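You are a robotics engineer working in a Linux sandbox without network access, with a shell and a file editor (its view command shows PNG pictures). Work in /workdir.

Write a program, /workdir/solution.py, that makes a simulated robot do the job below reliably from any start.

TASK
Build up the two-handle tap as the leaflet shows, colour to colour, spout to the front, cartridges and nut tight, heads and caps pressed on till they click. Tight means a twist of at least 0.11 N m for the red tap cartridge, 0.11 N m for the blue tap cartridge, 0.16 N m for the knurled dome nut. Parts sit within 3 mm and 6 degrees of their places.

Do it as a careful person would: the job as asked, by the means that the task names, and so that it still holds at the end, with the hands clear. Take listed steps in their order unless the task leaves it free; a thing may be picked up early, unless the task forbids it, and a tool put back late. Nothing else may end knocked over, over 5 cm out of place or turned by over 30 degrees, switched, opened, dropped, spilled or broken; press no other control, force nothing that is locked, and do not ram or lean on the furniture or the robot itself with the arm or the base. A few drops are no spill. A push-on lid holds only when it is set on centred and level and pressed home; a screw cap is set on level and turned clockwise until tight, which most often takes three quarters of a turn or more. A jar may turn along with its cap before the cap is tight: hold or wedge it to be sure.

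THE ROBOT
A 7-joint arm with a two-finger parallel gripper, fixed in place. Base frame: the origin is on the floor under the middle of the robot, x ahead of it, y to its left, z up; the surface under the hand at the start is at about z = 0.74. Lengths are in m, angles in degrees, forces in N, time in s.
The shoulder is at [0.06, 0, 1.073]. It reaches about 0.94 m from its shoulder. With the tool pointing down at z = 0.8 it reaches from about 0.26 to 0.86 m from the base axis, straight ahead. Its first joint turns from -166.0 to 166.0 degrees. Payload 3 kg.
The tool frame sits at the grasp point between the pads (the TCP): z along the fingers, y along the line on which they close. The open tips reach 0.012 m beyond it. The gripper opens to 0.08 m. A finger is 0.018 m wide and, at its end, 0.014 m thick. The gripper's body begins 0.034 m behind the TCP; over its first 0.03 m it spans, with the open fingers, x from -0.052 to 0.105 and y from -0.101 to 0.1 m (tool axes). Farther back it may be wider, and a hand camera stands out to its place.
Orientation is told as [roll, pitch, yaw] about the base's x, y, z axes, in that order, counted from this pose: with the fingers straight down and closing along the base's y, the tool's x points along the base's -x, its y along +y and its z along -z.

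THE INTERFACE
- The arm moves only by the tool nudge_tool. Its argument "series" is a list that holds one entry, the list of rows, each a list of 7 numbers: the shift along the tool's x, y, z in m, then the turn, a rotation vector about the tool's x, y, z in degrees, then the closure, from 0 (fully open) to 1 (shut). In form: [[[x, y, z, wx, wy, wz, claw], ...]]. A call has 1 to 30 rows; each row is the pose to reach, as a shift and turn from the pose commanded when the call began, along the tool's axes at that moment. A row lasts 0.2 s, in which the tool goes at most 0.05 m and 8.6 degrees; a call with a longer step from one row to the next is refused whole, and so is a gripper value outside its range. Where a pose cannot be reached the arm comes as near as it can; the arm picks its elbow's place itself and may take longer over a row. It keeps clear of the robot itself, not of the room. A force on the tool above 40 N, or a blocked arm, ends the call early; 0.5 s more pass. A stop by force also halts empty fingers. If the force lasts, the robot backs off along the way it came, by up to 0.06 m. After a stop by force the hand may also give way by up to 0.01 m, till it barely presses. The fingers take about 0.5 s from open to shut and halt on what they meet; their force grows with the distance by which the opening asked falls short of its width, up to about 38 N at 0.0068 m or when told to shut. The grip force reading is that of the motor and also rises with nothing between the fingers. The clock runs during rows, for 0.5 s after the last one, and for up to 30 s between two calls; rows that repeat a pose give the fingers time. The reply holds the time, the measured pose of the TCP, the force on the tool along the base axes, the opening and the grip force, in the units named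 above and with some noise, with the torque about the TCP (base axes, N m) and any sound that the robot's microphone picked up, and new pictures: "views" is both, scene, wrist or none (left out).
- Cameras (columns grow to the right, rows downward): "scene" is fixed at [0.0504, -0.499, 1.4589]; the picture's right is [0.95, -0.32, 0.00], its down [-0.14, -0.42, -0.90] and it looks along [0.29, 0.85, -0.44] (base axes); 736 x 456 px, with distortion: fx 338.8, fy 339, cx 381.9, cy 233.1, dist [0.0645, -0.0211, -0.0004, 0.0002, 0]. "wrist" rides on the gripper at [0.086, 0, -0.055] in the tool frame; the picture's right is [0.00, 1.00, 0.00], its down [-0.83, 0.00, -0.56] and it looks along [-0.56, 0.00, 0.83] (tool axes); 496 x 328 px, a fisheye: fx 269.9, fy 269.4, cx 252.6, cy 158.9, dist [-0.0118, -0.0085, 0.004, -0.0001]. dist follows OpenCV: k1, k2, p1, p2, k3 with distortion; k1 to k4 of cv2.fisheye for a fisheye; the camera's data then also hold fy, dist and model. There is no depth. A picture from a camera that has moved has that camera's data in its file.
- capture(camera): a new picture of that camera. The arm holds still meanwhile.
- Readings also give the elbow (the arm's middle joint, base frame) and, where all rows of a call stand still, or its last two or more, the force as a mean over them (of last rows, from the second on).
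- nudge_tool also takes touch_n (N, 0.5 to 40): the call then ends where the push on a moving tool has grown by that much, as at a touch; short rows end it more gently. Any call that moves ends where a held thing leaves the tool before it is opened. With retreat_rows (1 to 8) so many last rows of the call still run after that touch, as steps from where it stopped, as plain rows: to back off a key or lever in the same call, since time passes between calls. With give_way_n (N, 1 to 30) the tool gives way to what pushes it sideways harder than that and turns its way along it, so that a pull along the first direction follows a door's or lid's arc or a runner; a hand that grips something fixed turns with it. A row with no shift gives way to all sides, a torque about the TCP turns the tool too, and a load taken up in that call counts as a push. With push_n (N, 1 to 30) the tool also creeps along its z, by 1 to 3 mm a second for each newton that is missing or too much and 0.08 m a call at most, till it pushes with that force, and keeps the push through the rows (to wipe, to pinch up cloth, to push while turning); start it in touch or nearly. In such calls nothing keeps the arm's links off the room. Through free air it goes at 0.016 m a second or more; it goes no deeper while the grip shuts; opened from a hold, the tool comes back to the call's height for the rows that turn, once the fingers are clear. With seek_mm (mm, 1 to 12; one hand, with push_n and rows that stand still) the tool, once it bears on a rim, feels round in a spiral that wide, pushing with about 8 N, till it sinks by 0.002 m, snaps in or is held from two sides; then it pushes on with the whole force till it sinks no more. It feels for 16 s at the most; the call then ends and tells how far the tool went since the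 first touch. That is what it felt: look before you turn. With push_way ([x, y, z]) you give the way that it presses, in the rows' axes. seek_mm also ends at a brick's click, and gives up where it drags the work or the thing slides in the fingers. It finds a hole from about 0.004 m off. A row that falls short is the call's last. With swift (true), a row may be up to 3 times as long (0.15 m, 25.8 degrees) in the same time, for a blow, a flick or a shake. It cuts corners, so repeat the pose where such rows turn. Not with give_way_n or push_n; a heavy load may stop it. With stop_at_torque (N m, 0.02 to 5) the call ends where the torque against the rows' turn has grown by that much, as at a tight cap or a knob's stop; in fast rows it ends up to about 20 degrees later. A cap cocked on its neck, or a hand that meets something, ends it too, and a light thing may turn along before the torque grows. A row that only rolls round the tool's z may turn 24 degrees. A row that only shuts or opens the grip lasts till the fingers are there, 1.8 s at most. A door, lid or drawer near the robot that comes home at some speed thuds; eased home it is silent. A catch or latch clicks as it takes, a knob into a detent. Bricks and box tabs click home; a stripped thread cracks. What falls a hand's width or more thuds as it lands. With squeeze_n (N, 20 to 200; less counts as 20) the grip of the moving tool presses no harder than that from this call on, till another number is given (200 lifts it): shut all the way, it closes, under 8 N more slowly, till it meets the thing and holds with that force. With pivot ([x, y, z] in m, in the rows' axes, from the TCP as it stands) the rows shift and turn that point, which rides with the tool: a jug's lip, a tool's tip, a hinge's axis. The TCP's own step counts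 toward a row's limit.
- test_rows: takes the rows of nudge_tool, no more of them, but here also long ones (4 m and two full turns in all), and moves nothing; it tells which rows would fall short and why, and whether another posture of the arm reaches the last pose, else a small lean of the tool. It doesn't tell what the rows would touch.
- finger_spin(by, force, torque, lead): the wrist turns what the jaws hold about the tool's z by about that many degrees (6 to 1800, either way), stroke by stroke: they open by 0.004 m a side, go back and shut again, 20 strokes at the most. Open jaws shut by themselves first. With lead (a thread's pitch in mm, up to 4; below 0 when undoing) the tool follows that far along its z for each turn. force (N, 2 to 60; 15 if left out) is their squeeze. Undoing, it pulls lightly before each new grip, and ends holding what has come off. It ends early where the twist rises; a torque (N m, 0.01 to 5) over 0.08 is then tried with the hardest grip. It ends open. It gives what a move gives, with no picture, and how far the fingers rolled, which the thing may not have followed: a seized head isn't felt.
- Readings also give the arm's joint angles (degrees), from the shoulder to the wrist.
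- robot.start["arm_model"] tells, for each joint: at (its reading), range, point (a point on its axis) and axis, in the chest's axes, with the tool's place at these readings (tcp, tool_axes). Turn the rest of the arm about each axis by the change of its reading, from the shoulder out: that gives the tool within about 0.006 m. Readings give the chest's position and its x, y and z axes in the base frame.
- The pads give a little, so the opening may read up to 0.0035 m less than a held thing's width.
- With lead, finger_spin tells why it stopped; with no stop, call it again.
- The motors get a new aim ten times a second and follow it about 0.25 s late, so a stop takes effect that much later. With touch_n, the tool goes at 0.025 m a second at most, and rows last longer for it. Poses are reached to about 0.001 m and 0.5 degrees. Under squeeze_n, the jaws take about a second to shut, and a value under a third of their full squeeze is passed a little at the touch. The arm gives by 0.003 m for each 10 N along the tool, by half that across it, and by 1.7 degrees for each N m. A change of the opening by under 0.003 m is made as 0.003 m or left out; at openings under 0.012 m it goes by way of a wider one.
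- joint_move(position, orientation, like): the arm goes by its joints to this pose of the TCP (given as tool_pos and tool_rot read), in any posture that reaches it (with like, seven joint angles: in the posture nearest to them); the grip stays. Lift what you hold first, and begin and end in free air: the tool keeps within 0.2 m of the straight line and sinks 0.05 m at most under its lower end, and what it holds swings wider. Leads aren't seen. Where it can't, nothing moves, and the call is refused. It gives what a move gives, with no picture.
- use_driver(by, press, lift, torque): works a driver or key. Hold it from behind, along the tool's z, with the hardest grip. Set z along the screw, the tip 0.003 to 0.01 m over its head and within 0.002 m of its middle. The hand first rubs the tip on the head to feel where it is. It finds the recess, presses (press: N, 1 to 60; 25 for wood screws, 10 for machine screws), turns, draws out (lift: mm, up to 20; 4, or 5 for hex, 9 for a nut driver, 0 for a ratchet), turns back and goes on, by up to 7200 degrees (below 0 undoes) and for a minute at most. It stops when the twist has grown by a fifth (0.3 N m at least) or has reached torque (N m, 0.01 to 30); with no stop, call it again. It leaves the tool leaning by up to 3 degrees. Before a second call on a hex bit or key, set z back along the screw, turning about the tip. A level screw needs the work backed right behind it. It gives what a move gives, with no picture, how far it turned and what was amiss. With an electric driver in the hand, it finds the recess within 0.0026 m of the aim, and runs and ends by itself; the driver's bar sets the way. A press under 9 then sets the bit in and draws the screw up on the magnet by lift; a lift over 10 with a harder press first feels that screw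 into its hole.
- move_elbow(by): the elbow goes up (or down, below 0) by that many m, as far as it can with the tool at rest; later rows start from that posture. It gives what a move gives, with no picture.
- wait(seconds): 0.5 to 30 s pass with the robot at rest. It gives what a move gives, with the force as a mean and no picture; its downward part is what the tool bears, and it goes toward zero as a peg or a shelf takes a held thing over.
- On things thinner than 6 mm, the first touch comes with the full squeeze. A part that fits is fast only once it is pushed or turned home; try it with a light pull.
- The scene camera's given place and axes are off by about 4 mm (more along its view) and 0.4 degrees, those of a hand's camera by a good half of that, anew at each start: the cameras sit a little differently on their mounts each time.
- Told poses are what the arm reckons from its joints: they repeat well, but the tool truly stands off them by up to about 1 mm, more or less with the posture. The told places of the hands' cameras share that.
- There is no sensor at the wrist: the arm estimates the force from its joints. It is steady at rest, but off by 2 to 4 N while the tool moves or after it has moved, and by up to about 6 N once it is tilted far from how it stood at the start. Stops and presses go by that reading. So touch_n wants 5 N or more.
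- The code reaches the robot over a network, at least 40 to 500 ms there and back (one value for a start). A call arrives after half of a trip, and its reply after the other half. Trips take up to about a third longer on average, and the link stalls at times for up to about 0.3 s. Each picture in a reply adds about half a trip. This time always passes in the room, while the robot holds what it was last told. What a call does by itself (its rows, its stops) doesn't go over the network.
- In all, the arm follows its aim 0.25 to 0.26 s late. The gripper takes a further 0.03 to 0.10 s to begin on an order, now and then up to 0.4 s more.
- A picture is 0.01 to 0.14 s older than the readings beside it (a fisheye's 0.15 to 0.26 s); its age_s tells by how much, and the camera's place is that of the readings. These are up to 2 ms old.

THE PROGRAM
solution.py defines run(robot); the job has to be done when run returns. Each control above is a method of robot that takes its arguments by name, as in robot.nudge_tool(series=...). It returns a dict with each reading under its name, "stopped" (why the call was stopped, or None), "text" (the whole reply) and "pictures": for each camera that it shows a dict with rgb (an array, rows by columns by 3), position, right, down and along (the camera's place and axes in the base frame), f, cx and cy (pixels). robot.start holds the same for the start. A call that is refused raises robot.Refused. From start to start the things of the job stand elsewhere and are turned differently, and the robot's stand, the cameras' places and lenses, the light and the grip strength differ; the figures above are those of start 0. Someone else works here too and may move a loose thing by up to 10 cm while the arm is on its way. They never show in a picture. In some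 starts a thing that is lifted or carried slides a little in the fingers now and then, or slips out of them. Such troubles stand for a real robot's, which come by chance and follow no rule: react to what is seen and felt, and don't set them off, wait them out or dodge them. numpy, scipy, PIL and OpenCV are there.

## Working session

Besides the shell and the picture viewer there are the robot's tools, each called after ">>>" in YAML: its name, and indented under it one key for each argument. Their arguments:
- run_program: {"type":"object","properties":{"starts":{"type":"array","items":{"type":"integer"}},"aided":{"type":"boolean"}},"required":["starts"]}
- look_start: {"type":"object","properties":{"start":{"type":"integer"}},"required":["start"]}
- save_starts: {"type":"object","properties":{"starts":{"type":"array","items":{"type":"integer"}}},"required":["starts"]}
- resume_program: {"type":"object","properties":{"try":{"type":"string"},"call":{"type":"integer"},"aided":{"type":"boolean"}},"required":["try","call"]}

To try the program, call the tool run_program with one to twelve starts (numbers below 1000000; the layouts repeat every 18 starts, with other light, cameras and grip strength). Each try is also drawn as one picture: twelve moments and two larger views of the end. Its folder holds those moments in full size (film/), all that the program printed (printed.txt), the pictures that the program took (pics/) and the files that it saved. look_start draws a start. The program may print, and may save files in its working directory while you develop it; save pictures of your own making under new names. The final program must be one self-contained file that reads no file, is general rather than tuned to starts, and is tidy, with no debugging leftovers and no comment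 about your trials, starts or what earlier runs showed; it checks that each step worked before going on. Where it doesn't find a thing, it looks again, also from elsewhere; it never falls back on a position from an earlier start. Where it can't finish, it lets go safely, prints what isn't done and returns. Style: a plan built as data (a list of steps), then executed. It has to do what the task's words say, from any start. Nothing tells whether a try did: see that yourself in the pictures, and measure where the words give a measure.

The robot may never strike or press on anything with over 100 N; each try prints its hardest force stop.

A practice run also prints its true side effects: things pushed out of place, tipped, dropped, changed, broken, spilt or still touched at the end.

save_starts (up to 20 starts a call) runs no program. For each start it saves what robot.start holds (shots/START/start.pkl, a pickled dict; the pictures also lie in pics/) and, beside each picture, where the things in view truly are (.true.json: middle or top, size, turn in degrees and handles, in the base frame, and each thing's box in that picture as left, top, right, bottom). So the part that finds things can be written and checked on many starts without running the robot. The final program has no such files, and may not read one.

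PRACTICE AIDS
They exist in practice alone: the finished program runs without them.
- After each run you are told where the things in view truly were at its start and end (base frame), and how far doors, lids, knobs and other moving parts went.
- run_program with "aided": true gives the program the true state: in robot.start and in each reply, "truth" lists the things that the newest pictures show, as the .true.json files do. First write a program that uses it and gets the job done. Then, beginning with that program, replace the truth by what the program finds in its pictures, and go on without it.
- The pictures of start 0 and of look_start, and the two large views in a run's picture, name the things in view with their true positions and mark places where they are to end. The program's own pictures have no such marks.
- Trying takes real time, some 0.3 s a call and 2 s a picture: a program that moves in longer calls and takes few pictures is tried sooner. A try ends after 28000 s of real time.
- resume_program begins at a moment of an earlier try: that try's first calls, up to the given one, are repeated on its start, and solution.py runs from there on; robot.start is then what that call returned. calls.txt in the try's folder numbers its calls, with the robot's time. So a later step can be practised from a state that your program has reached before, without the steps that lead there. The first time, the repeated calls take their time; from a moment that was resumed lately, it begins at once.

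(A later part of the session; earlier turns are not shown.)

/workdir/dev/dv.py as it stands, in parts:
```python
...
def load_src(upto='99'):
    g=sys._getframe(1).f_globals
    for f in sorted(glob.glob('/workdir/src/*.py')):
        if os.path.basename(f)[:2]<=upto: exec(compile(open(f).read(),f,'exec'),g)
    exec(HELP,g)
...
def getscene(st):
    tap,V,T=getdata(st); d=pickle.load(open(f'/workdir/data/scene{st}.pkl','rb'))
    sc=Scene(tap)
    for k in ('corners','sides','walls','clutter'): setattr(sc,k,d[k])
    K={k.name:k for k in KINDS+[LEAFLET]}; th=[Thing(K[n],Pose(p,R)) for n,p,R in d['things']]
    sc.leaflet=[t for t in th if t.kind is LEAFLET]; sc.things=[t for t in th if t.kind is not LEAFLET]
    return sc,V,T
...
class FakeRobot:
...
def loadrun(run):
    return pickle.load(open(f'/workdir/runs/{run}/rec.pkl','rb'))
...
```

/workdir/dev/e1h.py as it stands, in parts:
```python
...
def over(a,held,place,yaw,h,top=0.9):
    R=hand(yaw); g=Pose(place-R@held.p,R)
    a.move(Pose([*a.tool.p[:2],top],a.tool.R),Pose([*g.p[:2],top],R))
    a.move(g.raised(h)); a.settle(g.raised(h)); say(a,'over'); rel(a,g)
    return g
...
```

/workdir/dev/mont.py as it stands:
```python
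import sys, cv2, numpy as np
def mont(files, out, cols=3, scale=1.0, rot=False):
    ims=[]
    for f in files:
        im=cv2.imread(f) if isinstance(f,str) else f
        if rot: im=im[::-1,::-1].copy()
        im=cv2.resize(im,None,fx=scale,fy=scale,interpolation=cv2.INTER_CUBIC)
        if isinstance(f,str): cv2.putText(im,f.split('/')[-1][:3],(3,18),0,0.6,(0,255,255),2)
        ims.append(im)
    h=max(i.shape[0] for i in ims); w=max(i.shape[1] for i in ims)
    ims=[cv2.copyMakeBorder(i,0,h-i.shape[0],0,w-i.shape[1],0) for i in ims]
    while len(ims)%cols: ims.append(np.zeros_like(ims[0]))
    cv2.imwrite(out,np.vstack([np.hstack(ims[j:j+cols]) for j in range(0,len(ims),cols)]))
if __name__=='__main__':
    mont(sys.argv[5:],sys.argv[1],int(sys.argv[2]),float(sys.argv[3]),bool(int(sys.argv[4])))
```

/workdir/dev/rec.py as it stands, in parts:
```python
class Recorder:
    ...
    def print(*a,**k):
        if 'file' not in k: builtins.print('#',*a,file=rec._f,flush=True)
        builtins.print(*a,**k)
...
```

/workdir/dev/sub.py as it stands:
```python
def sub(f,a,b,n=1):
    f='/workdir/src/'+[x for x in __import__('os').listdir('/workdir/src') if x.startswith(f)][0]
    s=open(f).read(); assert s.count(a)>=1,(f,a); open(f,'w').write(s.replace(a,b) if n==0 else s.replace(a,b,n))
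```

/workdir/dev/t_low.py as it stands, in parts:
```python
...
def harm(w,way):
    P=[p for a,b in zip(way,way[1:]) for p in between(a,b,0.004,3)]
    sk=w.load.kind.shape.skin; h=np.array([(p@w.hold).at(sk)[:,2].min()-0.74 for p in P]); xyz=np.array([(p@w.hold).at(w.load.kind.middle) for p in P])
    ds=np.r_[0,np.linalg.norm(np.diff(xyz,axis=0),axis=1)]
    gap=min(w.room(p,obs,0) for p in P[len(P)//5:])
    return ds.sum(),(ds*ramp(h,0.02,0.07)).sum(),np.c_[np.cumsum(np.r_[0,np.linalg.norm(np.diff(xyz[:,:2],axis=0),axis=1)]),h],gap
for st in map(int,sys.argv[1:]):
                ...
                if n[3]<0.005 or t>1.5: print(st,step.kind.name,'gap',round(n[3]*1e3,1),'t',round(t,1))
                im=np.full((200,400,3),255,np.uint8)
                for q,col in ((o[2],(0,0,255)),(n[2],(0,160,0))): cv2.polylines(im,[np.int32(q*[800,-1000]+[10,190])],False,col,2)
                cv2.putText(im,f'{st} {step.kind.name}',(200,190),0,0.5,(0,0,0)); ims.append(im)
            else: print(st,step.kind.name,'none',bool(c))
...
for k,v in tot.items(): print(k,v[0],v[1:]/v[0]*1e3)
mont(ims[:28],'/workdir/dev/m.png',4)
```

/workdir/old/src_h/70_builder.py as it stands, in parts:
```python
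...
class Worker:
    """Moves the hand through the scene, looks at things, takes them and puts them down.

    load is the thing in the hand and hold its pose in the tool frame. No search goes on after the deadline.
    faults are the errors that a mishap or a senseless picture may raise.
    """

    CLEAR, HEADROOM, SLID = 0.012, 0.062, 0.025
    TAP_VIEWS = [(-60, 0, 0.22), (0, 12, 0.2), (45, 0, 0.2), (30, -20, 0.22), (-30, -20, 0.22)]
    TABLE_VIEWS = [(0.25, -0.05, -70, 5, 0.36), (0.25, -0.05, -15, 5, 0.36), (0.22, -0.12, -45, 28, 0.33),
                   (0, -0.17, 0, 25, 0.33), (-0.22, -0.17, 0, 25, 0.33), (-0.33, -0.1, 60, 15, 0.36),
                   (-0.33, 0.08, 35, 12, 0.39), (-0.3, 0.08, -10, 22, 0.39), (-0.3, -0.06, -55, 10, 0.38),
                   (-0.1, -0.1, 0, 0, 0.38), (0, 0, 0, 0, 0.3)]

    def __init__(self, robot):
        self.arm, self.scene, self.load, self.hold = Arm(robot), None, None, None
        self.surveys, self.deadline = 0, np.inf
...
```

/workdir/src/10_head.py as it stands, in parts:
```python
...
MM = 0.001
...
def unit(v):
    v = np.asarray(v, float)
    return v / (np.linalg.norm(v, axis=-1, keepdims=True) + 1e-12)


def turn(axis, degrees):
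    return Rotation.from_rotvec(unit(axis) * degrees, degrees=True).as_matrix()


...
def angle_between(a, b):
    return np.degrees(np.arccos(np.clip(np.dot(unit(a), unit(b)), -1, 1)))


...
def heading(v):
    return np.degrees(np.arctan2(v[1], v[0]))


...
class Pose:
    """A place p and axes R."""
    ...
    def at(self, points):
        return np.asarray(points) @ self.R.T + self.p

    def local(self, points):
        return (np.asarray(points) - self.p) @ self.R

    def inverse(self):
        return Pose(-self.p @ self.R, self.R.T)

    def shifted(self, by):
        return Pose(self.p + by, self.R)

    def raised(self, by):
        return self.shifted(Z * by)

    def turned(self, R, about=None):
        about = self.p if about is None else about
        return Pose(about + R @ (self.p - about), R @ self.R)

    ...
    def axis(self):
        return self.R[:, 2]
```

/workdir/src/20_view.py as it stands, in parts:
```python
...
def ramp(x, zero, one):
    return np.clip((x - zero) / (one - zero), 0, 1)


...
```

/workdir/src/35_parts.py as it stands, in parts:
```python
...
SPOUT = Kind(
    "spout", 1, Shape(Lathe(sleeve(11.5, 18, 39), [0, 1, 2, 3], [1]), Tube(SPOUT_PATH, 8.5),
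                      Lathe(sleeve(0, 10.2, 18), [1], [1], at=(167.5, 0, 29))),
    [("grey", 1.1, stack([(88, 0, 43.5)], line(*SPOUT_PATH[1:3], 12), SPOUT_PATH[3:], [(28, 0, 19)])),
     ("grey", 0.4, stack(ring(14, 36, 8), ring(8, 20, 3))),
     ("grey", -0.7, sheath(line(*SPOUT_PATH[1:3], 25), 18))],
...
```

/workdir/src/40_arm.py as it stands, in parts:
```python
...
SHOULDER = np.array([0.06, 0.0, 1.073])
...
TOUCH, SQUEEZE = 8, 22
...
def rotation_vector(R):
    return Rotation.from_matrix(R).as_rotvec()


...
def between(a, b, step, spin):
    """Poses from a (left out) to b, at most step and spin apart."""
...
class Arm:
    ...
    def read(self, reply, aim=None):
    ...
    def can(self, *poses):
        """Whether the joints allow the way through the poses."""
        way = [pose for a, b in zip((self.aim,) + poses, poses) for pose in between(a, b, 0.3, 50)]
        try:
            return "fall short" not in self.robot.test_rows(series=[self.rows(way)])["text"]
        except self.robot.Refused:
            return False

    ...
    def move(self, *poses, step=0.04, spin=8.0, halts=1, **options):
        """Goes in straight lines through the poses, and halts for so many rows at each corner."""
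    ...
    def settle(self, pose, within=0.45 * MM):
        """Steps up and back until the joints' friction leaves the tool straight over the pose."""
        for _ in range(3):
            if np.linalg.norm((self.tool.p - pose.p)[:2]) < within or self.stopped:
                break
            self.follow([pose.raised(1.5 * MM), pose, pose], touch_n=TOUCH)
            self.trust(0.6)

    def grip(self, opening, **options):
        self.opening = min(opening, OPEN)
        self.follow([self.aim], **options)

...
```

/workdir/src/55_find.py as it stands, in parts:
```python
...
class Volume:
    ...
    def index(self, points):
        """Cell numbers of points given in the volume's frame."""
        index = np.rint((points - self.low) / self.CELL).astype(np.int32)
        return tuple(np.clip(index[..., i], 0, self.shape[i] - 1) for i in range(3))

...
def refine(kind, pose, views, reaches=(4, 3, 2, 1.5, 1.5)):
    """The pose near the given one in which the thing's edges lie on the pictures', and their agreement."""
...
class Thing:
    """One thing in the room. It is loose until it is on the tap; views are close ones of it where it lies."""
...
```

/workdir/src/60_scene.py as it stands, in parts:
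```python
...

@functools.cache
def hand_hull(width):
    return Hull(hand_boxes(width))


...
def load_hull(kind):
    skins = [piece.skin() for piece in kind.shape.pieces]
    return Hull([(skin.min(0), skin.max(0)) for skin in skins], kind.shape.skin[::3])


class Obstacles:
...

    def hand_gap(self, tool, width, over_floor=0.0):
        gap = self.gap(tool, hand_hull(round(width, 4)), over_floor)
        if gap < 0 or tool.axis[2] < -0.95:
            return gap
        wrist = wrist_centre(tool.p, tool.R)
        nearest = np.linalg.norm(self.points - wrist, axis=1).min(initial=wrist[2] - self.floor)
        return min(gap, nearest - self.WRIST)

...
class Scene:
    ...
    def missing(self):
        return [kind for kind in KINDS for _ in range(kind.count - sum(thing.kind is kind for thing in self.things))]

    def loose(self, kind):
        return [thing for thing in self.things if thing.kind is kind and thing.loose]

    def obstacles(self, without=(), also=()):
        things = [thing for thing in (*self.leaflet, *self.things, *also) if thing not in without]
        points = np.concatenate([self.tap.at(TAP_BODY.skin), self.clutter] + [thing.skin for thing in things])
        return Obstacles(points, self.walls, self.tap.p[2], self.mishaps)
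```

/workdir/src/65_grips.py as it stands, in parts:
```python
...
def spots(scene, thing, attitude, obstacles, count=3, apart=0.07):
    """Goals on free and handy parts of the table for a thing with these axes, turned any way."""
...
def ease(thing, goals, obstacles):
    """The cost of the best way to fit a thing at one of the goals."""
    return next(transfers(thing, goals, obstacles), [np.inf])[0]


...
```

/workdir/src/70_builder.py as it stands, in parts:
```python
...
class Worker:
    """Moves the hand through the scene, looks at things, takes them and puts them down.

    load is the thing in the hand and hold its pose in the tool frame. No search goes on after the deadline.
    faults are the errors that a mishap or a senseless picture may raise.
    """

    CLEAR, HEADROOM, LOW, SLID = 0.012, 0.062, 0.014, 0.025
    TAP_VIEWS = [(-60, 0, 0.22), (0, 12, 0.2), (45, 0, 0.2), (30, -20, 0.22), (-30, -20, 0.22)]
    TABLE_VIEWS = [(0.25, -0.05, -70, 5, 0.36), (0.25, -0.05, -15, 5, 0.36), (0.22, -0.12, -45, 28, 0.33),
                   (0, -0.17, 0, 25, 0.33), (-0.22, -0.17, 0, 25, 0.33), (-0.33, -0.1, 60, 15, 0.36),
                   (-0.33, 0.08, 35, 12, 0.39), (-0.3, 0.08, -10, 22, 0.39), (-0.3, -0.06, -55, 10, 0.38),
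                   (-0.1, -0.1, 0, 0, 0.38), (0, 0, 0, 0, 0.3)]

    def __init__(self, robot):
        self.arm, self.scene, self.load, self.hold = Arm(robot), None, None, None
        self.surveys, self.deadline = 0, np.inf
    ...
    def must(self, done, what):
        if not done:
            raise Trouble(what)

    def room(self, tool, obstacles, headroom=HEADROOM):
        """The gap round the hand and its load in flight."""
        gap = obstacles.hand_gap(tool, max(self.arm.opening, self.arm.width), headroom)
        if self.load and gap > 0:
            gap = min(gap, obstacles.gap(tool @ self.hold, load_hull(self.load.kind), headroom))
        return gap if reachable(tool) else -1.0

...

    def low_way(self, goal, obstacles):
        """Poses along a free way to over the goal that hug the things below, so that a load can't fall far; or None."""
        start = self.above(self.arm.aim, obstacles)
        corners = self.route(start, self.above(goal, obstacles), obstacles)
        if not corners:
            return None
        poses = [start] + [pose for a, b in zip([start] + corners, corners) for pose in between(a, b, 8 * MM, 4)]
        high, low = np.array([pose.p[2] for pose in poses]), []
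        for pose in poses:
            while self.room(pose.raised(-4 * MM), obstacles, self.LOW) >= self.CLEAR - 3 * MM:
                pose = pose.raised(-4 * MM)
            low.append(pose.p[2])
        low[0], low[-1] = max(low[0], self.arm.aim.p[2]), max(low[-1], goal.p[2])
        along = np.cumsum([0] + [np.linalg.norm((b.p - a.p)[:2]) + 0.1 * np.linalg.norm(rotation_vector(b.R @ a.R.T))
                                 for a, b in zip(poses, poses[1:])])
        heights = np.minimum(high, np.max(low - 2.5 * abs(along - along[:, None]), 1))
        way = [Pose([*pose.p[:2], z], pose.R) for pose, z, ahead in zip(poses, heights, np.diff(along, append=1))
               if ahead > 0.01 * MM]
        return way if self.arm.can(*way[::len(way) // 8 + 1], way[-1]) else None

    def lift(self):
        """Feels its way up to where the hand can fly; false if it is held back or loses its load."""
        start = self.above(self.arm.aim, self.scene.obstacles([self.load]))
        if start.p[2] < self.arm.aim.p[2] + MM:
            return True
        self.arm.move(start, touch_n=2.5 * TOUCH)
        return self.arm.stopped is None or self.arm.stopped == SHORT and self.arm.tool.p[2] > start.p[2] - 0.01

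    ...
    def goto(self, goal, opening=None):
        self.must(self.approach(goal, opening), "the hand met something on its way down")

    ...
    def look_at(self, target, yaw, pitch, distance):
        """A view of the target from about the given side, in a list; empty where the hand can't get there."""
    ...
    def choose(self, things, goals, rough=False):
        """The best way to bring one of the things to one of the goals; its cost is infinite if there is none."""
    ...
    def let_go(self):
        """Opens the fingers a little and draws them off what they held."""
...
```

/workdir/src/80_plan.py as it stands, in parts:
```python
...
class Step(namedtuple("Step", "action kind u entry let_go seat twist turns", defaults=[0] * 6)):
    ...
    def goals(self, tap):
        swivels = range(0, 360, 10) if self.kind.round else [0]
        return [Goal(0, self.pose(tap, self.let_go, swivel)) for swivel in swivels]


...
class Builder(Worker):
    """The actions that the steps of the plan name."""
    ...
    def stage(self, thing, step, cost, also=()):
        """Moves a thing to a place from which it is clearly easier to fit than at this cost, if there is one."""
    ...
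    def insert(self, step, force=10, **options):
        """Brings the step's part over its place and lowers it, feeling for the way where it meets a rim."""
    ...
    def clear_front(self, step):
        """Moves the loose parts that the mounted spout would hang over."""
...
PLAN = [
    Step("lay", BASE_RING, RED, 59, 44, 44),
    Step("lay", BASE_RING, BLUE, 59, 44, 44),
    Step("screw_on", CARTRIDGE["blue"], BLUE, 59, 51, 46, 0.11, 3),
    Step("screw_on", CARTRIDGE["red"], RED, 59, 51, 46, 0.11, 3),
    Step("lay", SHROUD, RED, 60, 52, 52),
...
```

View /workdir/dev/m.png

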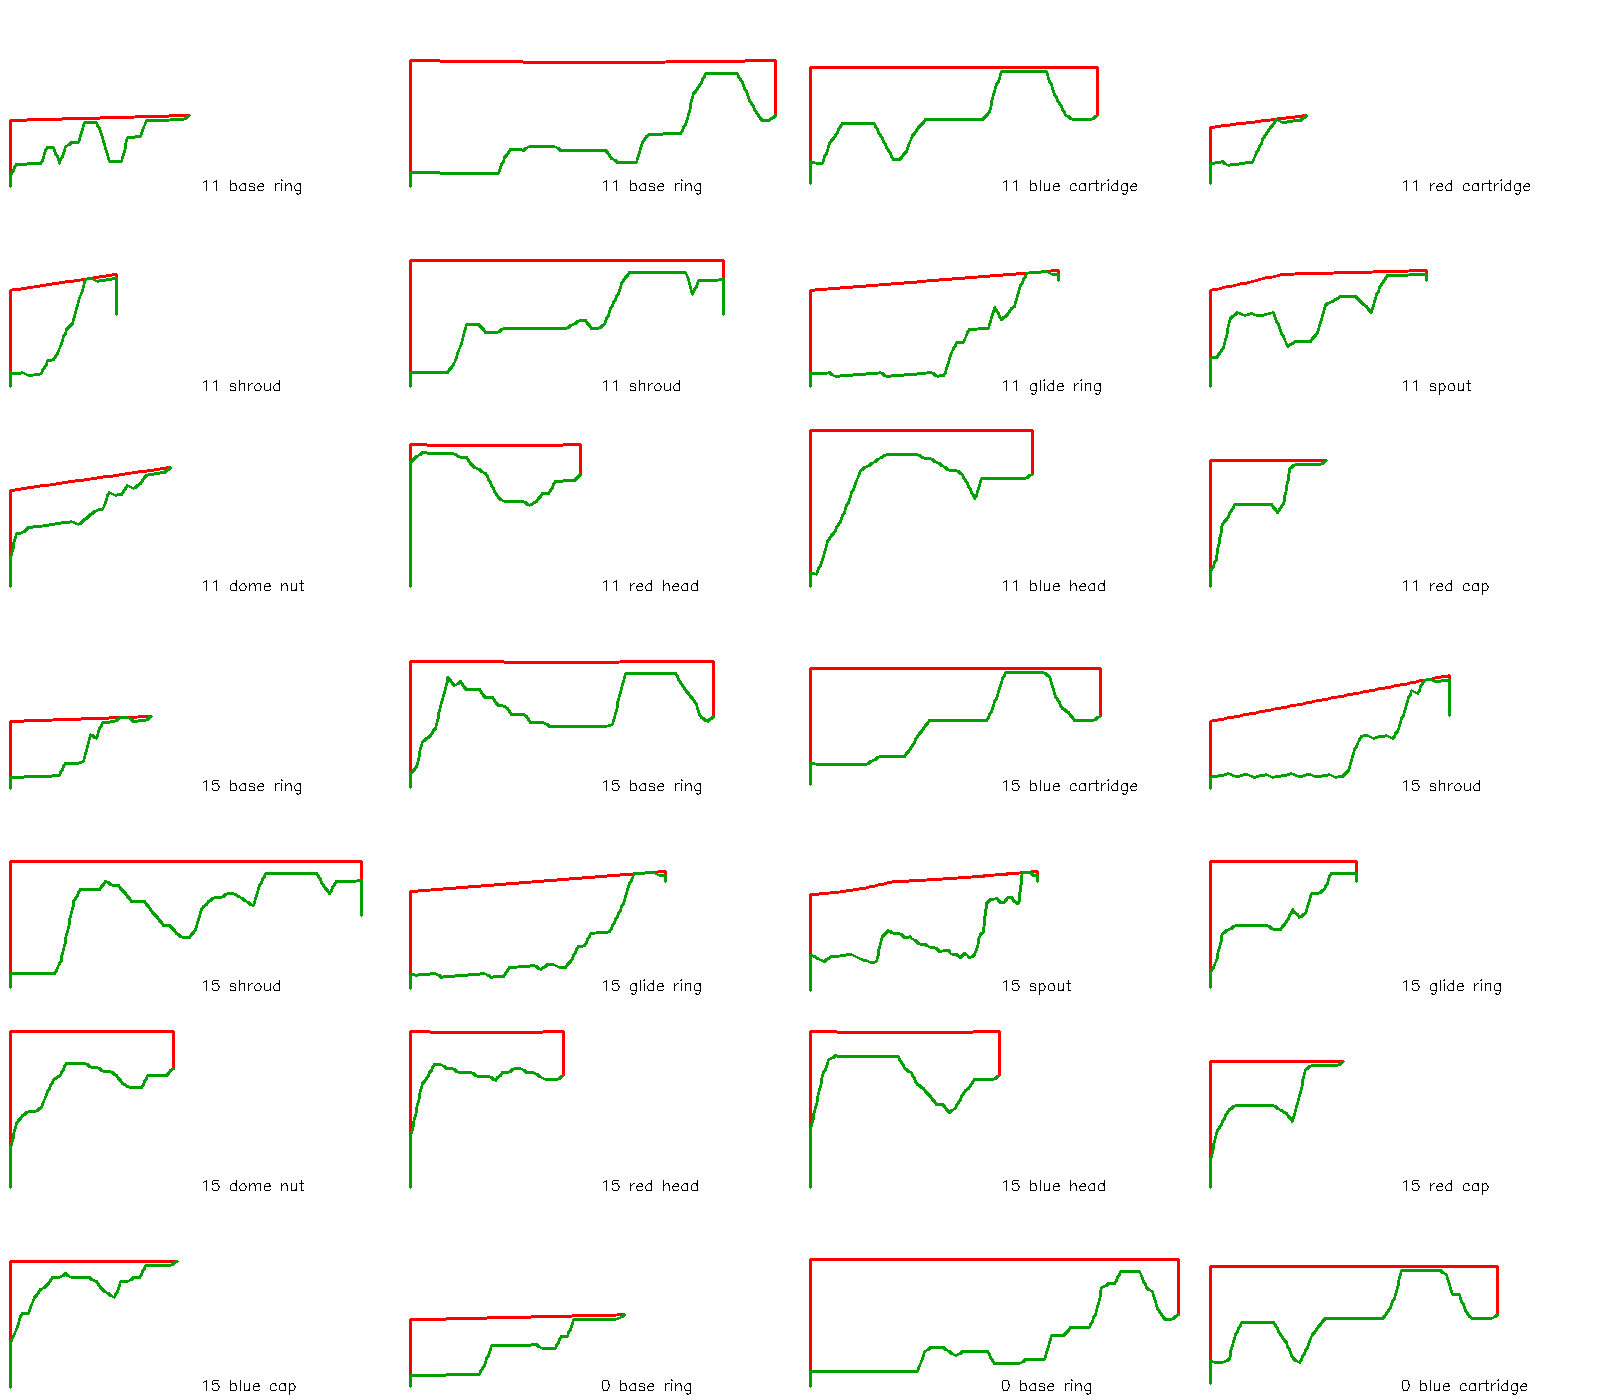

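```bash
cd /workdir/dev; cat > e4.py <<'EOF'
from sub import sub
import re
sub('60','''

@functools.cache
def hand_hull''','''
    def rise(self, pose, points, margin):
        """How far the boxes, widened by margin, must rise to be over all the points; below 0 where they may sink."""
        up = np.float32(pose.R[2] + 1e-7)[:, None, None]
        q = np.float32(pose.R.T) @ points.T - np.float32(pose.p @ pose.R)[:, None]
        middles, halves = (q[:, None] - self.middles) / up, (self.halves + np.float32(margin)) / abs(up)
        first, last = (middles - halves).max(0), (middles + halves).min(0)
        return float(last[first < last].max(initial=-1))


@functools.cache
def hand_hull''')
sub('60','''    def hand_gap(self, tool, width, over_floor=0.0):
''','''    @functools.cached_property
    def tops(self):
        """The highest point in each small square of the ground plan, and a tree to find them by."""
        points = self.points[np.argsort(-self.points[:, 2])]
        points = points[np.unique(points[:, :2] // (3 * MM), axis=0, return_index=True)[1]]
        return points, cKDTree(points[:, :2])

    def rise(self, pose, hull, aside, over):
        """How far a hull must rise to be so far over the floor and over all that is under it or just beside it."""
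        (points, tree), corners = self.tops, pose.at(hull.corners)
        low, high = corners[:, :2].min(0), corners[:, :2].max(0)
        near = points[tree.query_ball_point((low + high) / 2, (high - low).max() / 2 + 2 * aside, p=np.inf)]
        return over + max(hull.rise(pose, near, aside) - aside, self.floor - corners[:, 2].min())

    def hand_gap(self, tool, width, over_floor=0.0):
''')
f='/workdir/src/70_builder.py'; s=open(f).read()
a=s.index('    def low_way'); b=s.index('    def lift(self)')
s=s[:a]+'''    def lowest(self, tool, obstacles):
        """The pose straight over or under this one at which hand and load only just clear the things below."""
        aside = min(self.CLEAR - 2 * MM, MM + 0.4 * np.linalg.norm((tool.p - self.arm.aim.p)[:2]))
        bodies = (tool, hand_hull(round(self.arm.width, 3))), (tool @ self.hold, load_hull(self.load.kind))
        return tool.raised(max(obstacles.rise(pose, hull, aside, self.CLEAR) for pose, hull in bodies))

    def risk(self, tool, obstacles):
        """How bad it would be to lose the load here: the higher up, the worse, above all over things or by an edge."""
        kind, pose = self.load.kind, tool @ self.hold
        middle = pose.at(kind.middle)
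        fall = max(0, pose.at(kind.ends)[:, 2].min() - obstacles.floor - self.CLEAR) / 0.07
        bumpy = ramp(obstacles.tops[1].query(middle[:2])[0], 0.03, 0.01)
        inside = min((middle - point) @ normal for point, normal in self.scene.sides)
        risk = 0.15 + fall * (1 + bumpy + 2 * ramp(inside, 0.15, 0.04)) + 3 * ramp(inside, 0.05, 0.02)
        return risk if self.room(tool, obstacles, 0) >= 0 else 100

    def low_way(self, goal, obstacles):
        """Poses along the way to over the goal on which the load is safest, or None."""
        start, lanes = self.arm.aim, np.arange(-12, 13)
        spine, across = between(start, goal, 0.016, 8), 0.014 * unit(np.cross(Z, goal.p - start.p))
        trails = {0: (0, self.risk(self.lowest(start, obstacles), obstacles), [self.lowest(start, obstacles)])}
        for left, pose in zip(range(len(spine) - 1, -1, -1), spine):
            before, trails = trails, {}
            for lane in lanes[abs(lanes) <= min(2 * left, max(before) + 2)]:
                tool = self.lowest(pose.shifted(lane * across), obstacles)
                risk = self.risk(tool, obstacles)
                options = [(cost + (risk + last) * np.linalg.norm(tool.p - trail[-1].p), risk, trail + [tool])
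                           for other, (cost, last, trail) in before.items() if abs(other - lane) <= 2]
                trails[lane] = min(options, key=lambda option: option[0])
        corners = [Pose([*tool.p[:2], 0], tool.R) for tool in trails[0][2]]
        poses = corners[:1] + [pose for a, b in zip(corners, corners[1:]) for pose in between(a, b, 9 * MM, 4.2)]
        floors = np.array([self.lowest(pose.raised(start.p[2]), obstacles).p[2] for pose in poses])
        floors[[0, -1]] = np.maximum(floors[[0, -1]], [start.p[2], goal.p[2]])
        along = np.cumsum([0] + [np.linalg.norm(b.p - a.p) + 0.05 * np.linalg.norm(rotation_vector(b.R @ a.R.T))
                                 for a, b in zip(poses, poses[1:])])
        way = [pose.raised(np.max(floors - 2.5 * abs(along - at))) for pose, at in zip(poses, along)]
        free = all(self.room(pose, obstacles, 0) >= 0 for pose in way)
        return way if free and self.arm.can(*way[::len(way) // 16 + 1], way[-1], goal) else None

'''+s[b:]
s=s.replace("    CLEAR, HEADROOM, LOW, SLID = 0.012, 0.062, 0.014, 0.025\n","    CLEAR, HEADROOM, SLID = 0.012, 0.062, 0.025\n")
open(f,'w').write(s)
EOF
python e4.py
python - <<'EOF'
s=open('t_low.py').read()
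s=s.replace("                im=np.full((200,400,3),255,np.uint8)","""                im=np.full((400,400,3),255,np.uint8); f=lambda p:np.int32(sc.tap.local(p)[...,:2]*[480,-480]+[200,270])
                for p in f(obs.points[::5]): cv2.circle(im,tuple(map(int,p)),0,(150,150,150),-1)
                cv2.polylines(im,[f(sc.corners)],True,(0,0,0)); cv2.polylines(im,[f(np.array([(p@w.hold).at(th.kind.middle) for p in lw]))],False,(0,160,0),2)""")
s=s.replace("gap=min(w.room(p,obs,0) for p in P[len(P)//5:])","gap=min([w.room(p,obs,0) for p in P if min(np.linalg.norm((p.p-q.p)[:2]) for q in (way[0],way[-1]))>0.015]+[1])")
s=s.replace("(ds*ramp(h,0.02,0.07)).sum()","(ds*np.minimum([w.risk(p,obs) for p in P],4)).sum()").replace("[10,190]","[10,170]").replace("(200,190)","(200,15)").replace("ims[:28],'/workdir/dev/m.png',4","ims[:20],'/workdir/dev/m.png',5").replace("t>1.5","t>2")
open('t_low.py','w').write(s)
EOF
time OMP_NUM_THREADS=1 python t_low.py 11 15 0 3 6
```

```text
ring 18.0 [398.84 916.03 415.51 357.12]
cartridge 9.0 [ 382.95 1015.91  398.77  267.04]
shroud 10.0 [ 461.69 1105.01  510.94  502.29]
spout 3.0 [ 379.65 1028.43  444.89  602.93]
nut 5.0 [321.77 766.66 321.72 448.69]
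head 10.0 [ 441.64 1421.09  436.16  775.9 ]
cap 8.0 [303.17 697.03 309.94 503.45]
real	1m14.320s
user	1m13.437s
sys	0m0.324s
```

View /workdir/dev/m.png

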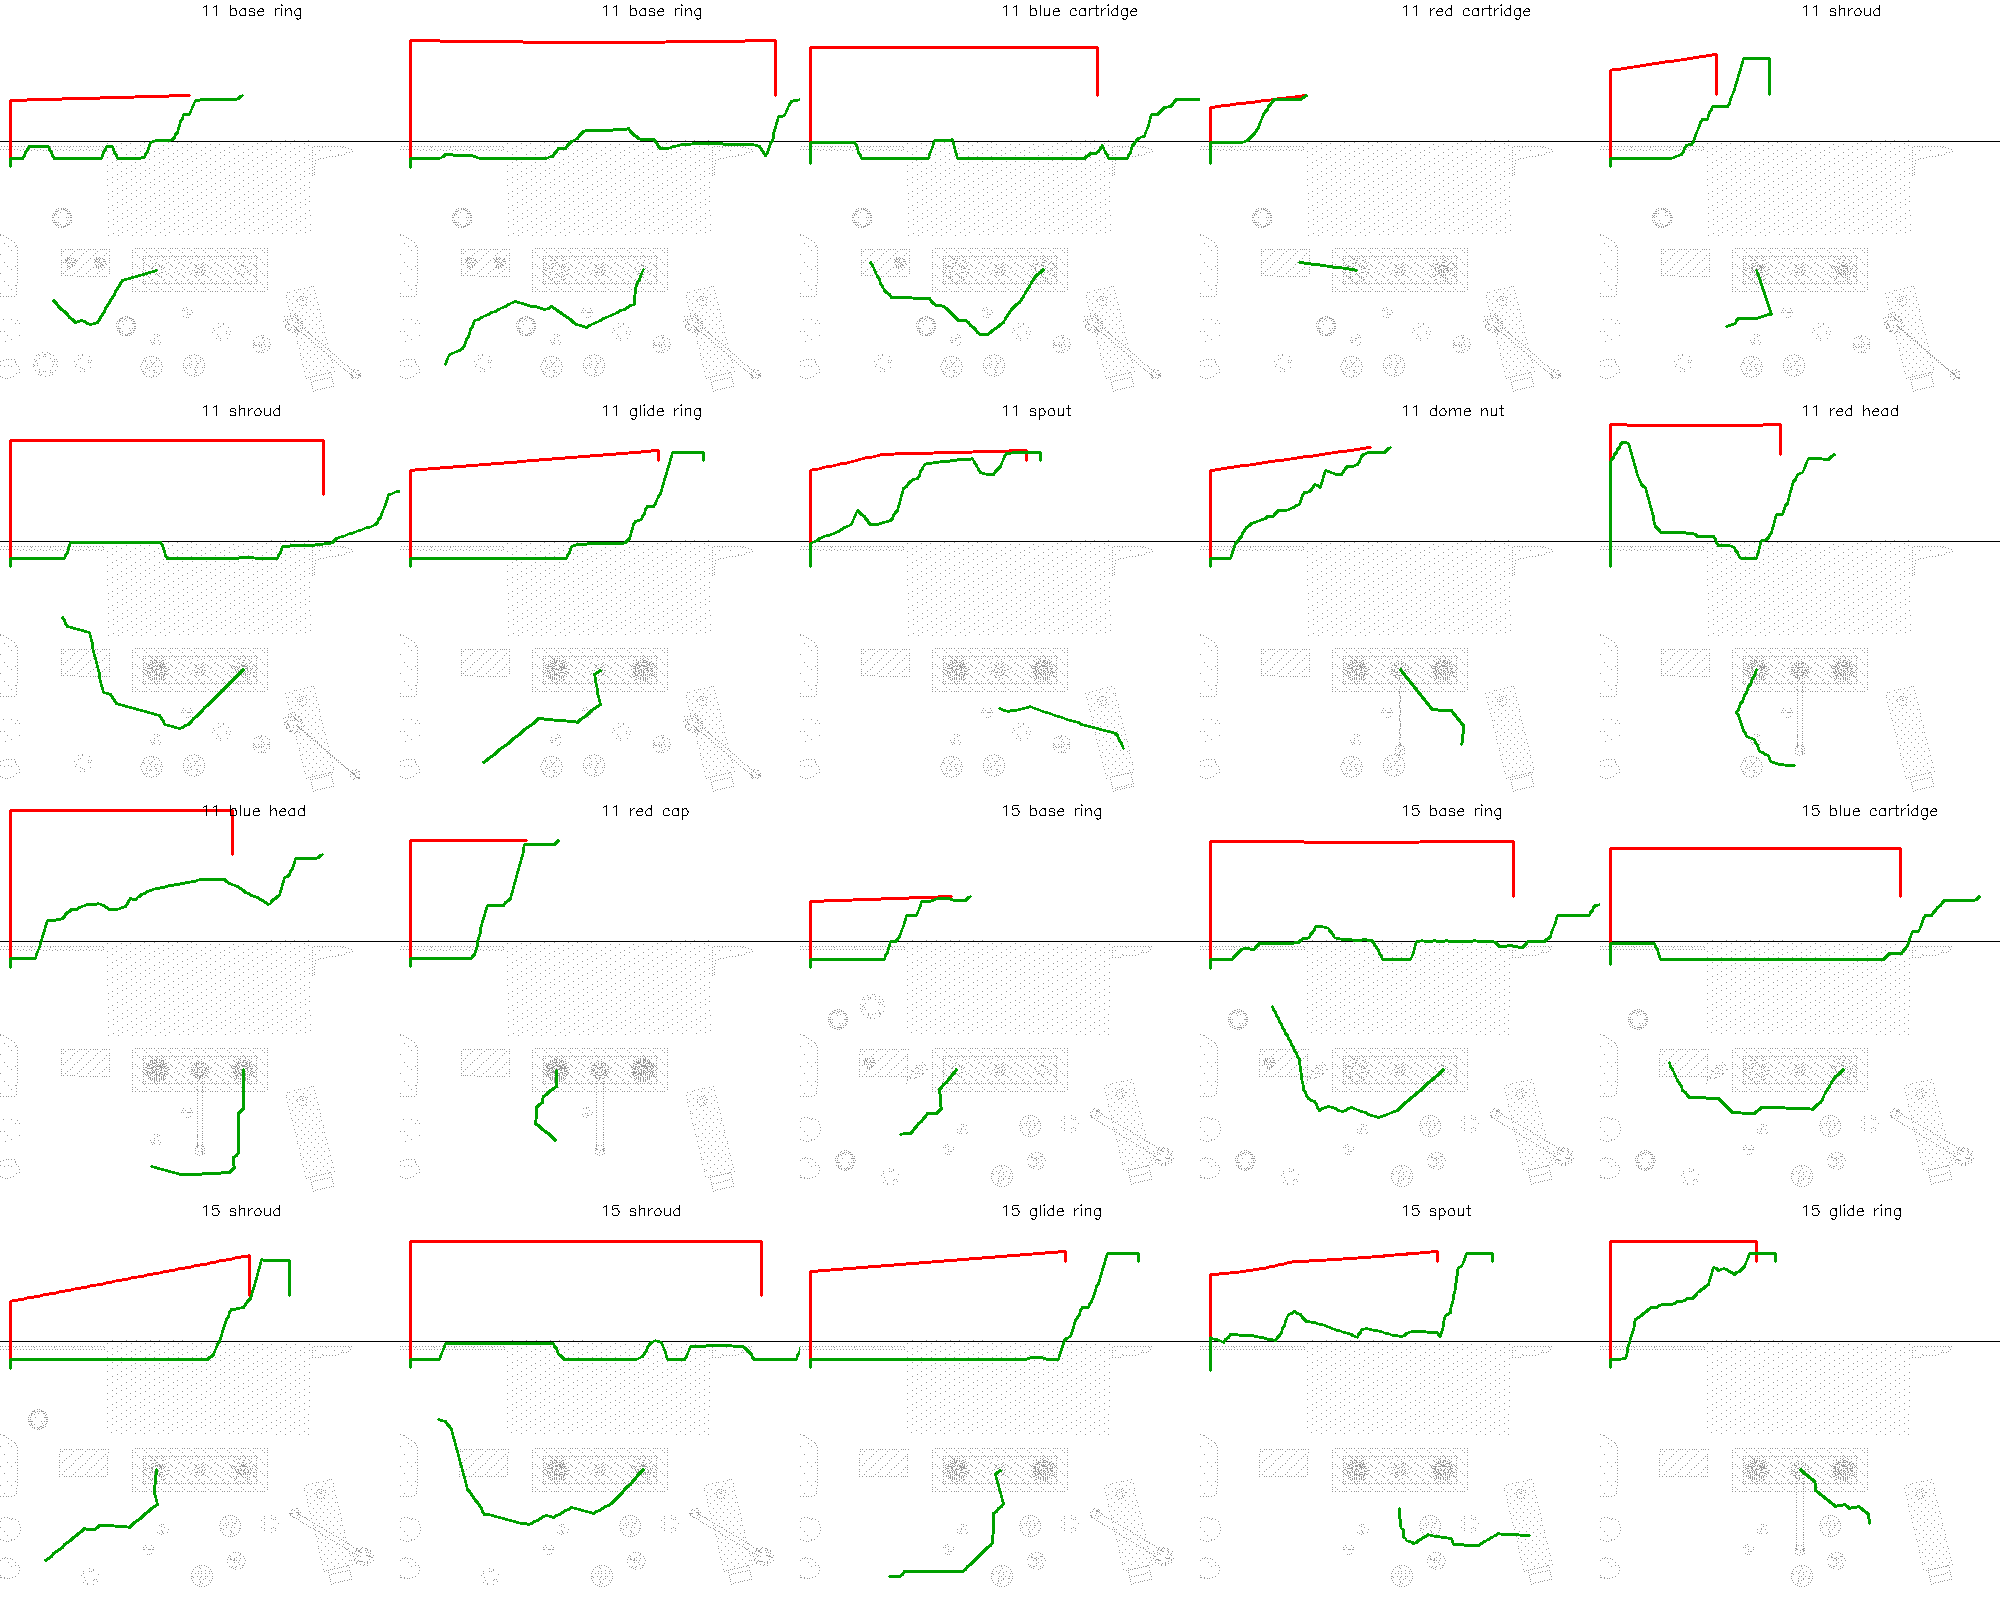

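```bash
cd /workdir/dev; cat > e5.py <<'EOF'
from sub import sub
sub('65','''def spots(scene, thing, attitude, obstacles, count=3, apart=0.07):
    """Goals on free and handy parts of the table for a thing with these axes, turned any way."""
''','''def spots(scene, thing, attitude, obstacles, count=3, apart=0.07, side=0):
    """Goals on free and handy parts of the table for a thing with these axes, turned any way.

    With a side of 1 or -1 they lie, if they can, before that end of the tap.
    """
''')
sub('65','''             + np.linalg.norm(places - thing.middle, axis=1))
''','''             + np.linalg.norm(places - thing.middle, axis=1))
    if side:
        handy += 15 * np.linalg.norm(places - scene.tap.at([0.13 * side, -0.11, 0]), axis=1)
''')
sub('70','''    def inspect(self, thing, reach=0.04, least=0.3):
        """Finds the thing's pose anew from several sides; false if it is not there."""
        self.must(self.arm.time < self.deadline, f"the {thing.kind.name} takes too long to find")
        views, reach = [], reach + thing.kind.size
        for side, pitch in ((-60, 10), (-5, 0), (50, 10), (105, 0)):
            views += self.look_at(thing.middle, heading(thing.middle - SHOULDER) + side, pitch, 0.12 + 0.8 * reach)
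''','''    def look_round(self, target, reach):
        """Close views, from several sides, of all within reach of the target."""
        self.must(self.arm.time < self.deadline, "the search takes too long")
        return [view for side, pitch in ((-60, 10), (-5, 0), (50, 10), (105, 0))
                for view in self.look_at(target, heading(target - SHOULDER) + side, pitch, 0.12 + 0.8 * reach)]

    def inspect(self, thing, reach=0.04, least=0.3):
        """Finds the thing's pose anew; false if it is not there."""
        reach += thing.kind.size
        views = self.look_round(thing.middle, reach)
''')
sub('80','''

def stands(thing):
    return thing.kind.round and thing.pose.axis[2] > 0.99
''','''
    def bears(self, tap, thing):
        """Whether the thing lies as the fingers would leave it."""
        off = self.pose(tap, self.let_go).inverse() @ thing.pose
        return (np.linalg.norm(off.p[:2]) < 2.5 * MM and off.p[2] < 2 * MM and angle_between(off.axis, Z) < 5
                and (self.kind.round or abs(heading(off.R[:, 0])) < 10))


def stands(thing):
    return thing.kind.round and thing.pose.axis[2] > 0.997
''')
sub('80','''            for goal in spots(self.scene, thing, attitude, obstacles, 3 if attitude[2, 2] > 0.7 else 5):
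''','''            for goal in spots(self.scene, thing, attitude, obstacles, 3 if attitude[2, 2] > 0.7 else 5,
                              side=np.sign(step.u) * (step.action == "click_on" and stands(thing))):
''')
sub('80','''        lead = (step.entry - step.let_go) * MM
        self.goto(tool.raised(lead + 0.016))
        if arm.move(tool.raised(lead + 4 * MM), touch_n=TOUCH):
            arm.settle(tool.raised(lead + 4 * MM))
        guided = False
        for spiral in (4, 7, 10, 0):
            arm.move(Pose([*arm.aim.p[:2], tool.p[2] - 2 * MM], tool.R), step=3 * MM, touch_n=TOUCH - 2)
            self.must(arm.width > 0.008, f"the {step.kind.name} slipped out")
''','''        lead, narrowest, guided = (step.entry - step.let_go) * MM, arm.width - 4.5 * MM, False
        self.goto(tool.raised(lead + 0.016))
        if arm.move(tool.raised(lead + 4 * MM), touch_n=TOUCH):
            arm.settle(tool.raised(lead + 4 * MM))
        for spiral in (4, 7, 10, 0):
            if arm.width > narrowest:
                arm.move(Pose([*arm.aim.p[:2], tool.p[2] - 2 * MM], tool.R), step=3 * MM, touch_n=TOUCH - 2)
            self.must(arm.width > narrowest, f"the {step.kind.name} slipped out")
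''')
sub('80','''    def mount(self, step, **push):
        """The step's part, which is put on its place unless it is there already."""
        if step not in self.fitted:
            self.insert(step, **push)
            thing = self.fitted[step] = self.load
            self.arm.move(self.arm.aim.raised(0.3 * MM))
            self.let_go()
            thing.pose, thing.loose = step.pose(self.scene.tap, step.let_go if step.turns else step.seat), False
        return self.fitted[step]
''','''    def perched(self, step):
        """The step's part if it shows on or over its place, or None."""
        kind, tap = step.kind, self.scene.tap
        views = self.look_round(step.pose(tap, step.let_go).at(kind.ends[1] * Z), 0.04)
        guesses = [step.pose(tap, height).turned(turn(X, 1)) for height in np.arange(step.seat, step.entry + 16, 4)]
        pose, fits = max((refine(kind, guess, views, (5, 4, 3, 2, 1.5, 1.5)) for guess in guesses), key=lambda r: r[1])
        if fits > 0.36:
            self.scene.things.append(Thing(kind, pose))
            self.scene.things[-1].views = views
            return self.scene.things[-1]
        return None

    def mount(self, step, **push):
        """The step's part, which is put on its place unless it is there already or has fallen right onto it."""
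        scene, kind, thing = self.scene, step.kind, self.fitted.get(step)
        if thing:
            return thing
        fell = scene.falls.get(kind, SHOULDER)
        if kind in scene.missing() and np.linalg.norm((fell - step.pose(scene.tap, 0).p)[:2]) < 0.05:
            thing = self.perched(step)
        if not (thing and step.bears(scene.tap, thing)):
            self.insert(step, **push)
            thing = self.load
            self.arm.move(self.arm.aim.raised(0.3 * MM))
            self.let_go()
        thing.pose, thing.loose = step.pose(scene.tap, step.let_go if step.turns else step.seat), False
        self.fitted[step] = thing
        return thing
''')
sub('80','''        """Moves the loose parts that the mounted spout would hang over."""
''','''        """Moves the loose parts that the mounted spout would hang over or cut off from their places."""
''')
sub('80','''                if cost > ease(thing, seats, scene.obstacles(others)) + 1.2:
                    self.stage(thing, later, cost, [spout])
''','''                if later.u and stands(thing) and np.sign(later.u) * scene.tap.local(thing.middle)[0] < 0.03:
                    self.stage(thing, later, max(cost, self.EASY + 1), [spout])
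                elif cost > ease(thing, seats, scene.obstacles(others)) + 1.2:
                    self.stage(thing, later, cost, [spout])
''')
EOF
python e5.py
cat > t_cf.py <<'EOF'
from dv import *; load_src()
start=loadrun('049_start2')['start']
def risk_of(w,th,grip,goal):
    w.load,w.hold=th,grip.tool.inverse()@th.pose; w.arm.aim=grip.tool; w.arm.opening=0; w.arm.width=grip.handle.width
    obs=w.scene.obstacles([th]); goal=goal@w.hold.inverse(); lw=w.low_way(goal,obs)
    if not lw: w.load=None; return -1
    way=[w.arm.aim,*lw,goal]; P=[p for a,b in zip(way,way[1:]) for p in between(a,b,0.006,4)]
    r=sum(np.linalg.norm(b.p-a.p)*min(4,w.risk(b,obs)) for a,b in zip(P,P[1:])); w.load=None
    return round(r*1e3)
for st in map(int,sys.argv[1:]):
    sc,V,T=getscene(st); w=Builder(FakeRobot(start)); w.scene=sc; out=[]; t=time.time()
    def shift(thing,goals):
        way=w.choose([thing],goals,rough=True)
        if way.grip:
            out.append(f"[{thing.kind.name} {(sc.tap.local(thing.middle)[:2]*1e3).round()}>{(sc.tap.local(way.goal.pose.p)[:2]*1e3).round()} r{risk_of(w,thing,way.grip,way.goal.pose.raised(0.012))}]"); thing.pose=way.goal.pose
        else: out.append(f"[{thing.kind.name} stays]")
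        return way.grip is not None
    w.shift=shift
    for k,step in enumerate(PLAN):
        if step.action=='clear_front': w.clear_front(step); out.append(f'{time.time()-t:.0f}s')
        if step.action not in ('lay','screw_on','click_on'): continue
        th=sc.loose(step.kind)[0]
        if k>5 and step.kind is not SPOUT:
            way=w.choose(sc.loose(step.kind),step.goals(sc.tap)); th=way.thing
            if k>9: out.append(f"{step.kind.name} c{way.cost:.1f} r{way.grip and risk_of(w,th,way.grip,way.goal.pose.raised((step.entry-step.let_go)*MM+0.016))}")
        th.pose,th.loose=step.pose(sc.tap,step.seat),False
    print(st,*out,flush=True)
EOF
(OMP_NUM_THREADS=1 python t_cf.py 0 1 2 3 4 5 6 7 8 > a.txt 2>&1 &  OMP_NUM_THREADS=1 python t_cf.py 9 10 11 12 13 14 15 16 17 > b.txt 2>&1; wait); cat a.txt b.txt
```

```text
0 [glide ring stays] [red head [  56. -220.]>[-200. -100.] r105] [blue head [-119. -180.]>[ 120. -100.] r44] [red cap [-87. -96.]>[-120. -140.] r9] [blue cap [ -31. -134.]>[ 200. -220.] r47] 16s glide ring c2.9 r537 dome nut c0.7 r525 red head c0.3 r319 blue head c0.8 r309 red cap c1.8 r391 blue cap c1.7 r392
1 [glide ring [-24. -82.]>[-200. -120.] r31] [red head [  57. -206.]>[-180. -220.] r70] [blue head [ -87. -188.]>[ 100. -180.] r29] [red cap [-106.  -80.]>[-100. -120.] r7] [blue cap [ 91. -84.]>[ 200. -220.] r72] 17s glide ring c2.7 r484 dome nut c0.7 r456 red head c0.3 r342 blue head c0.5 r325 red cap c2.1 r383 blue cap c1.7 r398
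2 [glide ring [ -58. -124.]>[-240.  -60.] r36] [red head [ -28. -195.]>[-260. -160.] r39] [blue head [-168. -221.]>[ 100. -180.] r42] [blue cap [  -2. -135.]>[ 200. -200.] r67] 15s glide ring c2.7 r517 dome nut c0.5 r470 red head c0.3 r361 blue head c0.4 r338 red cap c1.7 r435 blue cap c1.7 r419
3 [glide ring [ 63. -87.]>[ 200. -140.] r23] [blue head [-138. -200.]>[ 100. -140.] r79] [red cap [ -78. -118.]>[-140. -120.] r10] [blue cap [ -68. -164.]>[ 160. -220.] r38] 8s glide ring c2.7 r485 dome nut c0.6 r445 red head c0.6 r680 blue head c0.4 r321 red cap c1.7 r390 blue cap c1.7 r410
4 [glide ring stays] [red head [ -16. -173.]>[-260. -120.] r48] [blue head [-105. -203.]>[ 120. -200.] r35] [blue cap [-44. -83.]>[  80. -120.] r20] 16s glide ring c2.8 r469 dome nut c0.6 r455 red head c0.4 r344 blue head c0.4 r323 red cap c1.7 r415 blue cap c4.8 r419
5 [glide ring stays] [red head [  12. -218.]>[-240. -120.] r114] [blue head [ -54. -197.]>[ 180. -200.] r46] [blue cap [-114. -153.]>[ 140. -140.] r41] 19s glide ring c3.1 r534 dome nut c0.5 r443 red head c0.3 r366 blue head c0.4 r332 red cap c1.7 r417 blue cap c1.7 r392
6 [glide ring stays] [dome nut [  70. -121.]>[ 140. -220.] r19] [red head [ -12. -204.]>[-220. -120.] r69] [blue head [-155. -192.]>[  80. -160.] r42] [blue cap [-126.  -92.]>[ 280. -220.] r181] 24s glide ring c3.4 r455 dome nut c0.4 r527 red head c0.3 r320 blue head c0.9 r322 red cap c1.9 r406 blue cap c1.7 r426
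7 [dome nut [  48. -121.]>[ 100. -200.] r15] [red head [ -27. -189.]>[-180. -120.] r61] [blue head [-104. -199.]>[ 160. -120.] r42] [red cap [-90. -96.]>[-100. -180.] r14] [blue cap [ -41. -123.]>[ 200. -220.] r43] 16s glide ring cinf rNone dome nut c0.5 r572 red head c0.3 r332 blue head c0.4 r314 red cap c1.7 r414 blue cap c1.7 r399
8 [glide ring [ -7. -73.]>[-200. -100.] r59] [red head [ -46. -180.]>[-220. -200.] r30] [blue head [-118. -219.]>[ 120. -220.] r37] [red cap [-85. -91.]>[-100. -120.] r6] [blue cap [  -0. -123.]>[ 120. -100.] r21] 21s glide ring c2.7 r475 dome nut c1.3 r428 red head c0.3 r331 blue head c0.4 r468 red cap c2.2 r388 blue cap c2.0 r399
9 [glide ring [  14. -136.]>[ 120. -200.] r21] [dome nut [  79. -111.]>[-200. -120.] r96] [red head [ -43. -212.]>[-260. -200.] r165] [blue head [-120. -183.]>[ 160. -120.] r46] [blue cap [ -47. -117.]>[ 200. -220.] r58] 26s glide ring c2.8 r489 dome nut c0.3 r467 red head c0.4 r329 blue head c0.5 r338 red cap c2.5 r421 blue cap c1.7 r409
10 [glide ring stays] [dome nut [  61. -110.]>[ 100. -200.] r16] [red head [ -33. -204.]>[-260. -100.] r116] [blue head [-106. -180.]>[ 160. -120.] r42] [blue cap [-48. -99.]>[ 200. -220.] r50] 16s glide ring c2.7 r496 dome nut c0.5 r588 red head c0.4 r340 blue head c0.3 r307 red cap c1.7 r414 blue cap c1.7 r401
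11 [glide ring [  45. -129.]>[-200. -160.] r61] [red head [ -12. -199.]>[-280. -100.] r76] [blue head [-101. -201.]>[  60. -220.] r25] [blue cap [-27. -88.]>[ -60. -220.] r23] 26s glide ring c2.9 r468 dome nut c0.7 r425 red head c0.4 r336 blue head c1.4 r503 red cap c2.0 r398 blue cap c3.3 r839
12 [glide ring stays] [dome nut [ 44. -88.]>[ 200. -180.] r30] [red head [ -31. -200.]>[-280.   40.] r105] [blue head [-108. -220.]>[ 120. -100.] r43] [red cap [-106.  -82.]>[-100. -160.] r13] [blue cap [-35. -85.]>[ 140. -220.] r39] 26s glide ring c3.6 r462 dome nut c0.4 r500 red head c0.5 r360 blue head c0.8 r300 red cap c1.9 r443 blue cap c1.7 r395
13 [glide ring stays] [red head [ -13. -174.]>[-200. -100.] r66] [blue head [-119. -170.]>[  80. -160.] r31] [red cap [-84. -85.]>[-100. -120.] r7] [blue cap [  6. -97.]>[ 220. -240.] r85] 18s glide ring c2.8 r578 dome nut c0.7 r467 red head c0.3 r316 blue head c0.9 r315 red cap c2.6 r401 blue cap c1.7 r453
14 [glide ring [310.  41.]>[-220.  -80.] r428] [red head [   5. -193.]>[-200. -180.] r89] [blue head [ -96. -177.]>[  80. -220.] r28] [red cap [ -89. -106.]>[-120. -120.] r6] [blue cap [ -5. -86.]>[ -80. -200.] r21] 19s glide ring c2.8 r497 dome nut c0.8 r424 red head c0.3 r334 blue head c0.4 r326 red cap c1.9 r394 blue cap c1.8 r825
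15 [glide ring stays] [red head [  63. -116.]>[-200. -100.] r66] [blue head [   4. -221.]>[ 180. -200.] r93] [blue cap [ -78. -125.]>[ 120. -240.] r119] 17s glide ring c2.7 r470 dome nut c0.7 r502 red head c0.3 r316 blue head c0.4 r316 red cap c1.8 r420 blue cap c1.7 r403
16 [glide ring stays] [red head [   3. -221.]>[-180. -160.] r68] [blue head [ -67. -220.]>[  80. -220.] r23] [blue cap [-79. -81.]>[ 180. -220.] r45] 21s glide ring c3.7 r594 dome nut c0.6 r431 red head c0.7 r309 blue head c0.4 r521 red cap c2.3 r418 blue cap c1.7 r398
17 [glide ring stays] [dome nut [  11. -102.]>[-200. -100.] r56] [red head [ -23. -194.]>[-260. -180.] r83] [blue head [-121. -213.]>[ 140. -200.] r40] [blue cap [-74. -90.]>[  60. -220.] r29] 18s glide ring c3.5 r450 dome nut c0.4 r459 red head c0.4 r327 blue head c0.4 r315 red cap c1.8 r415 blue cap c2.0 r408
```

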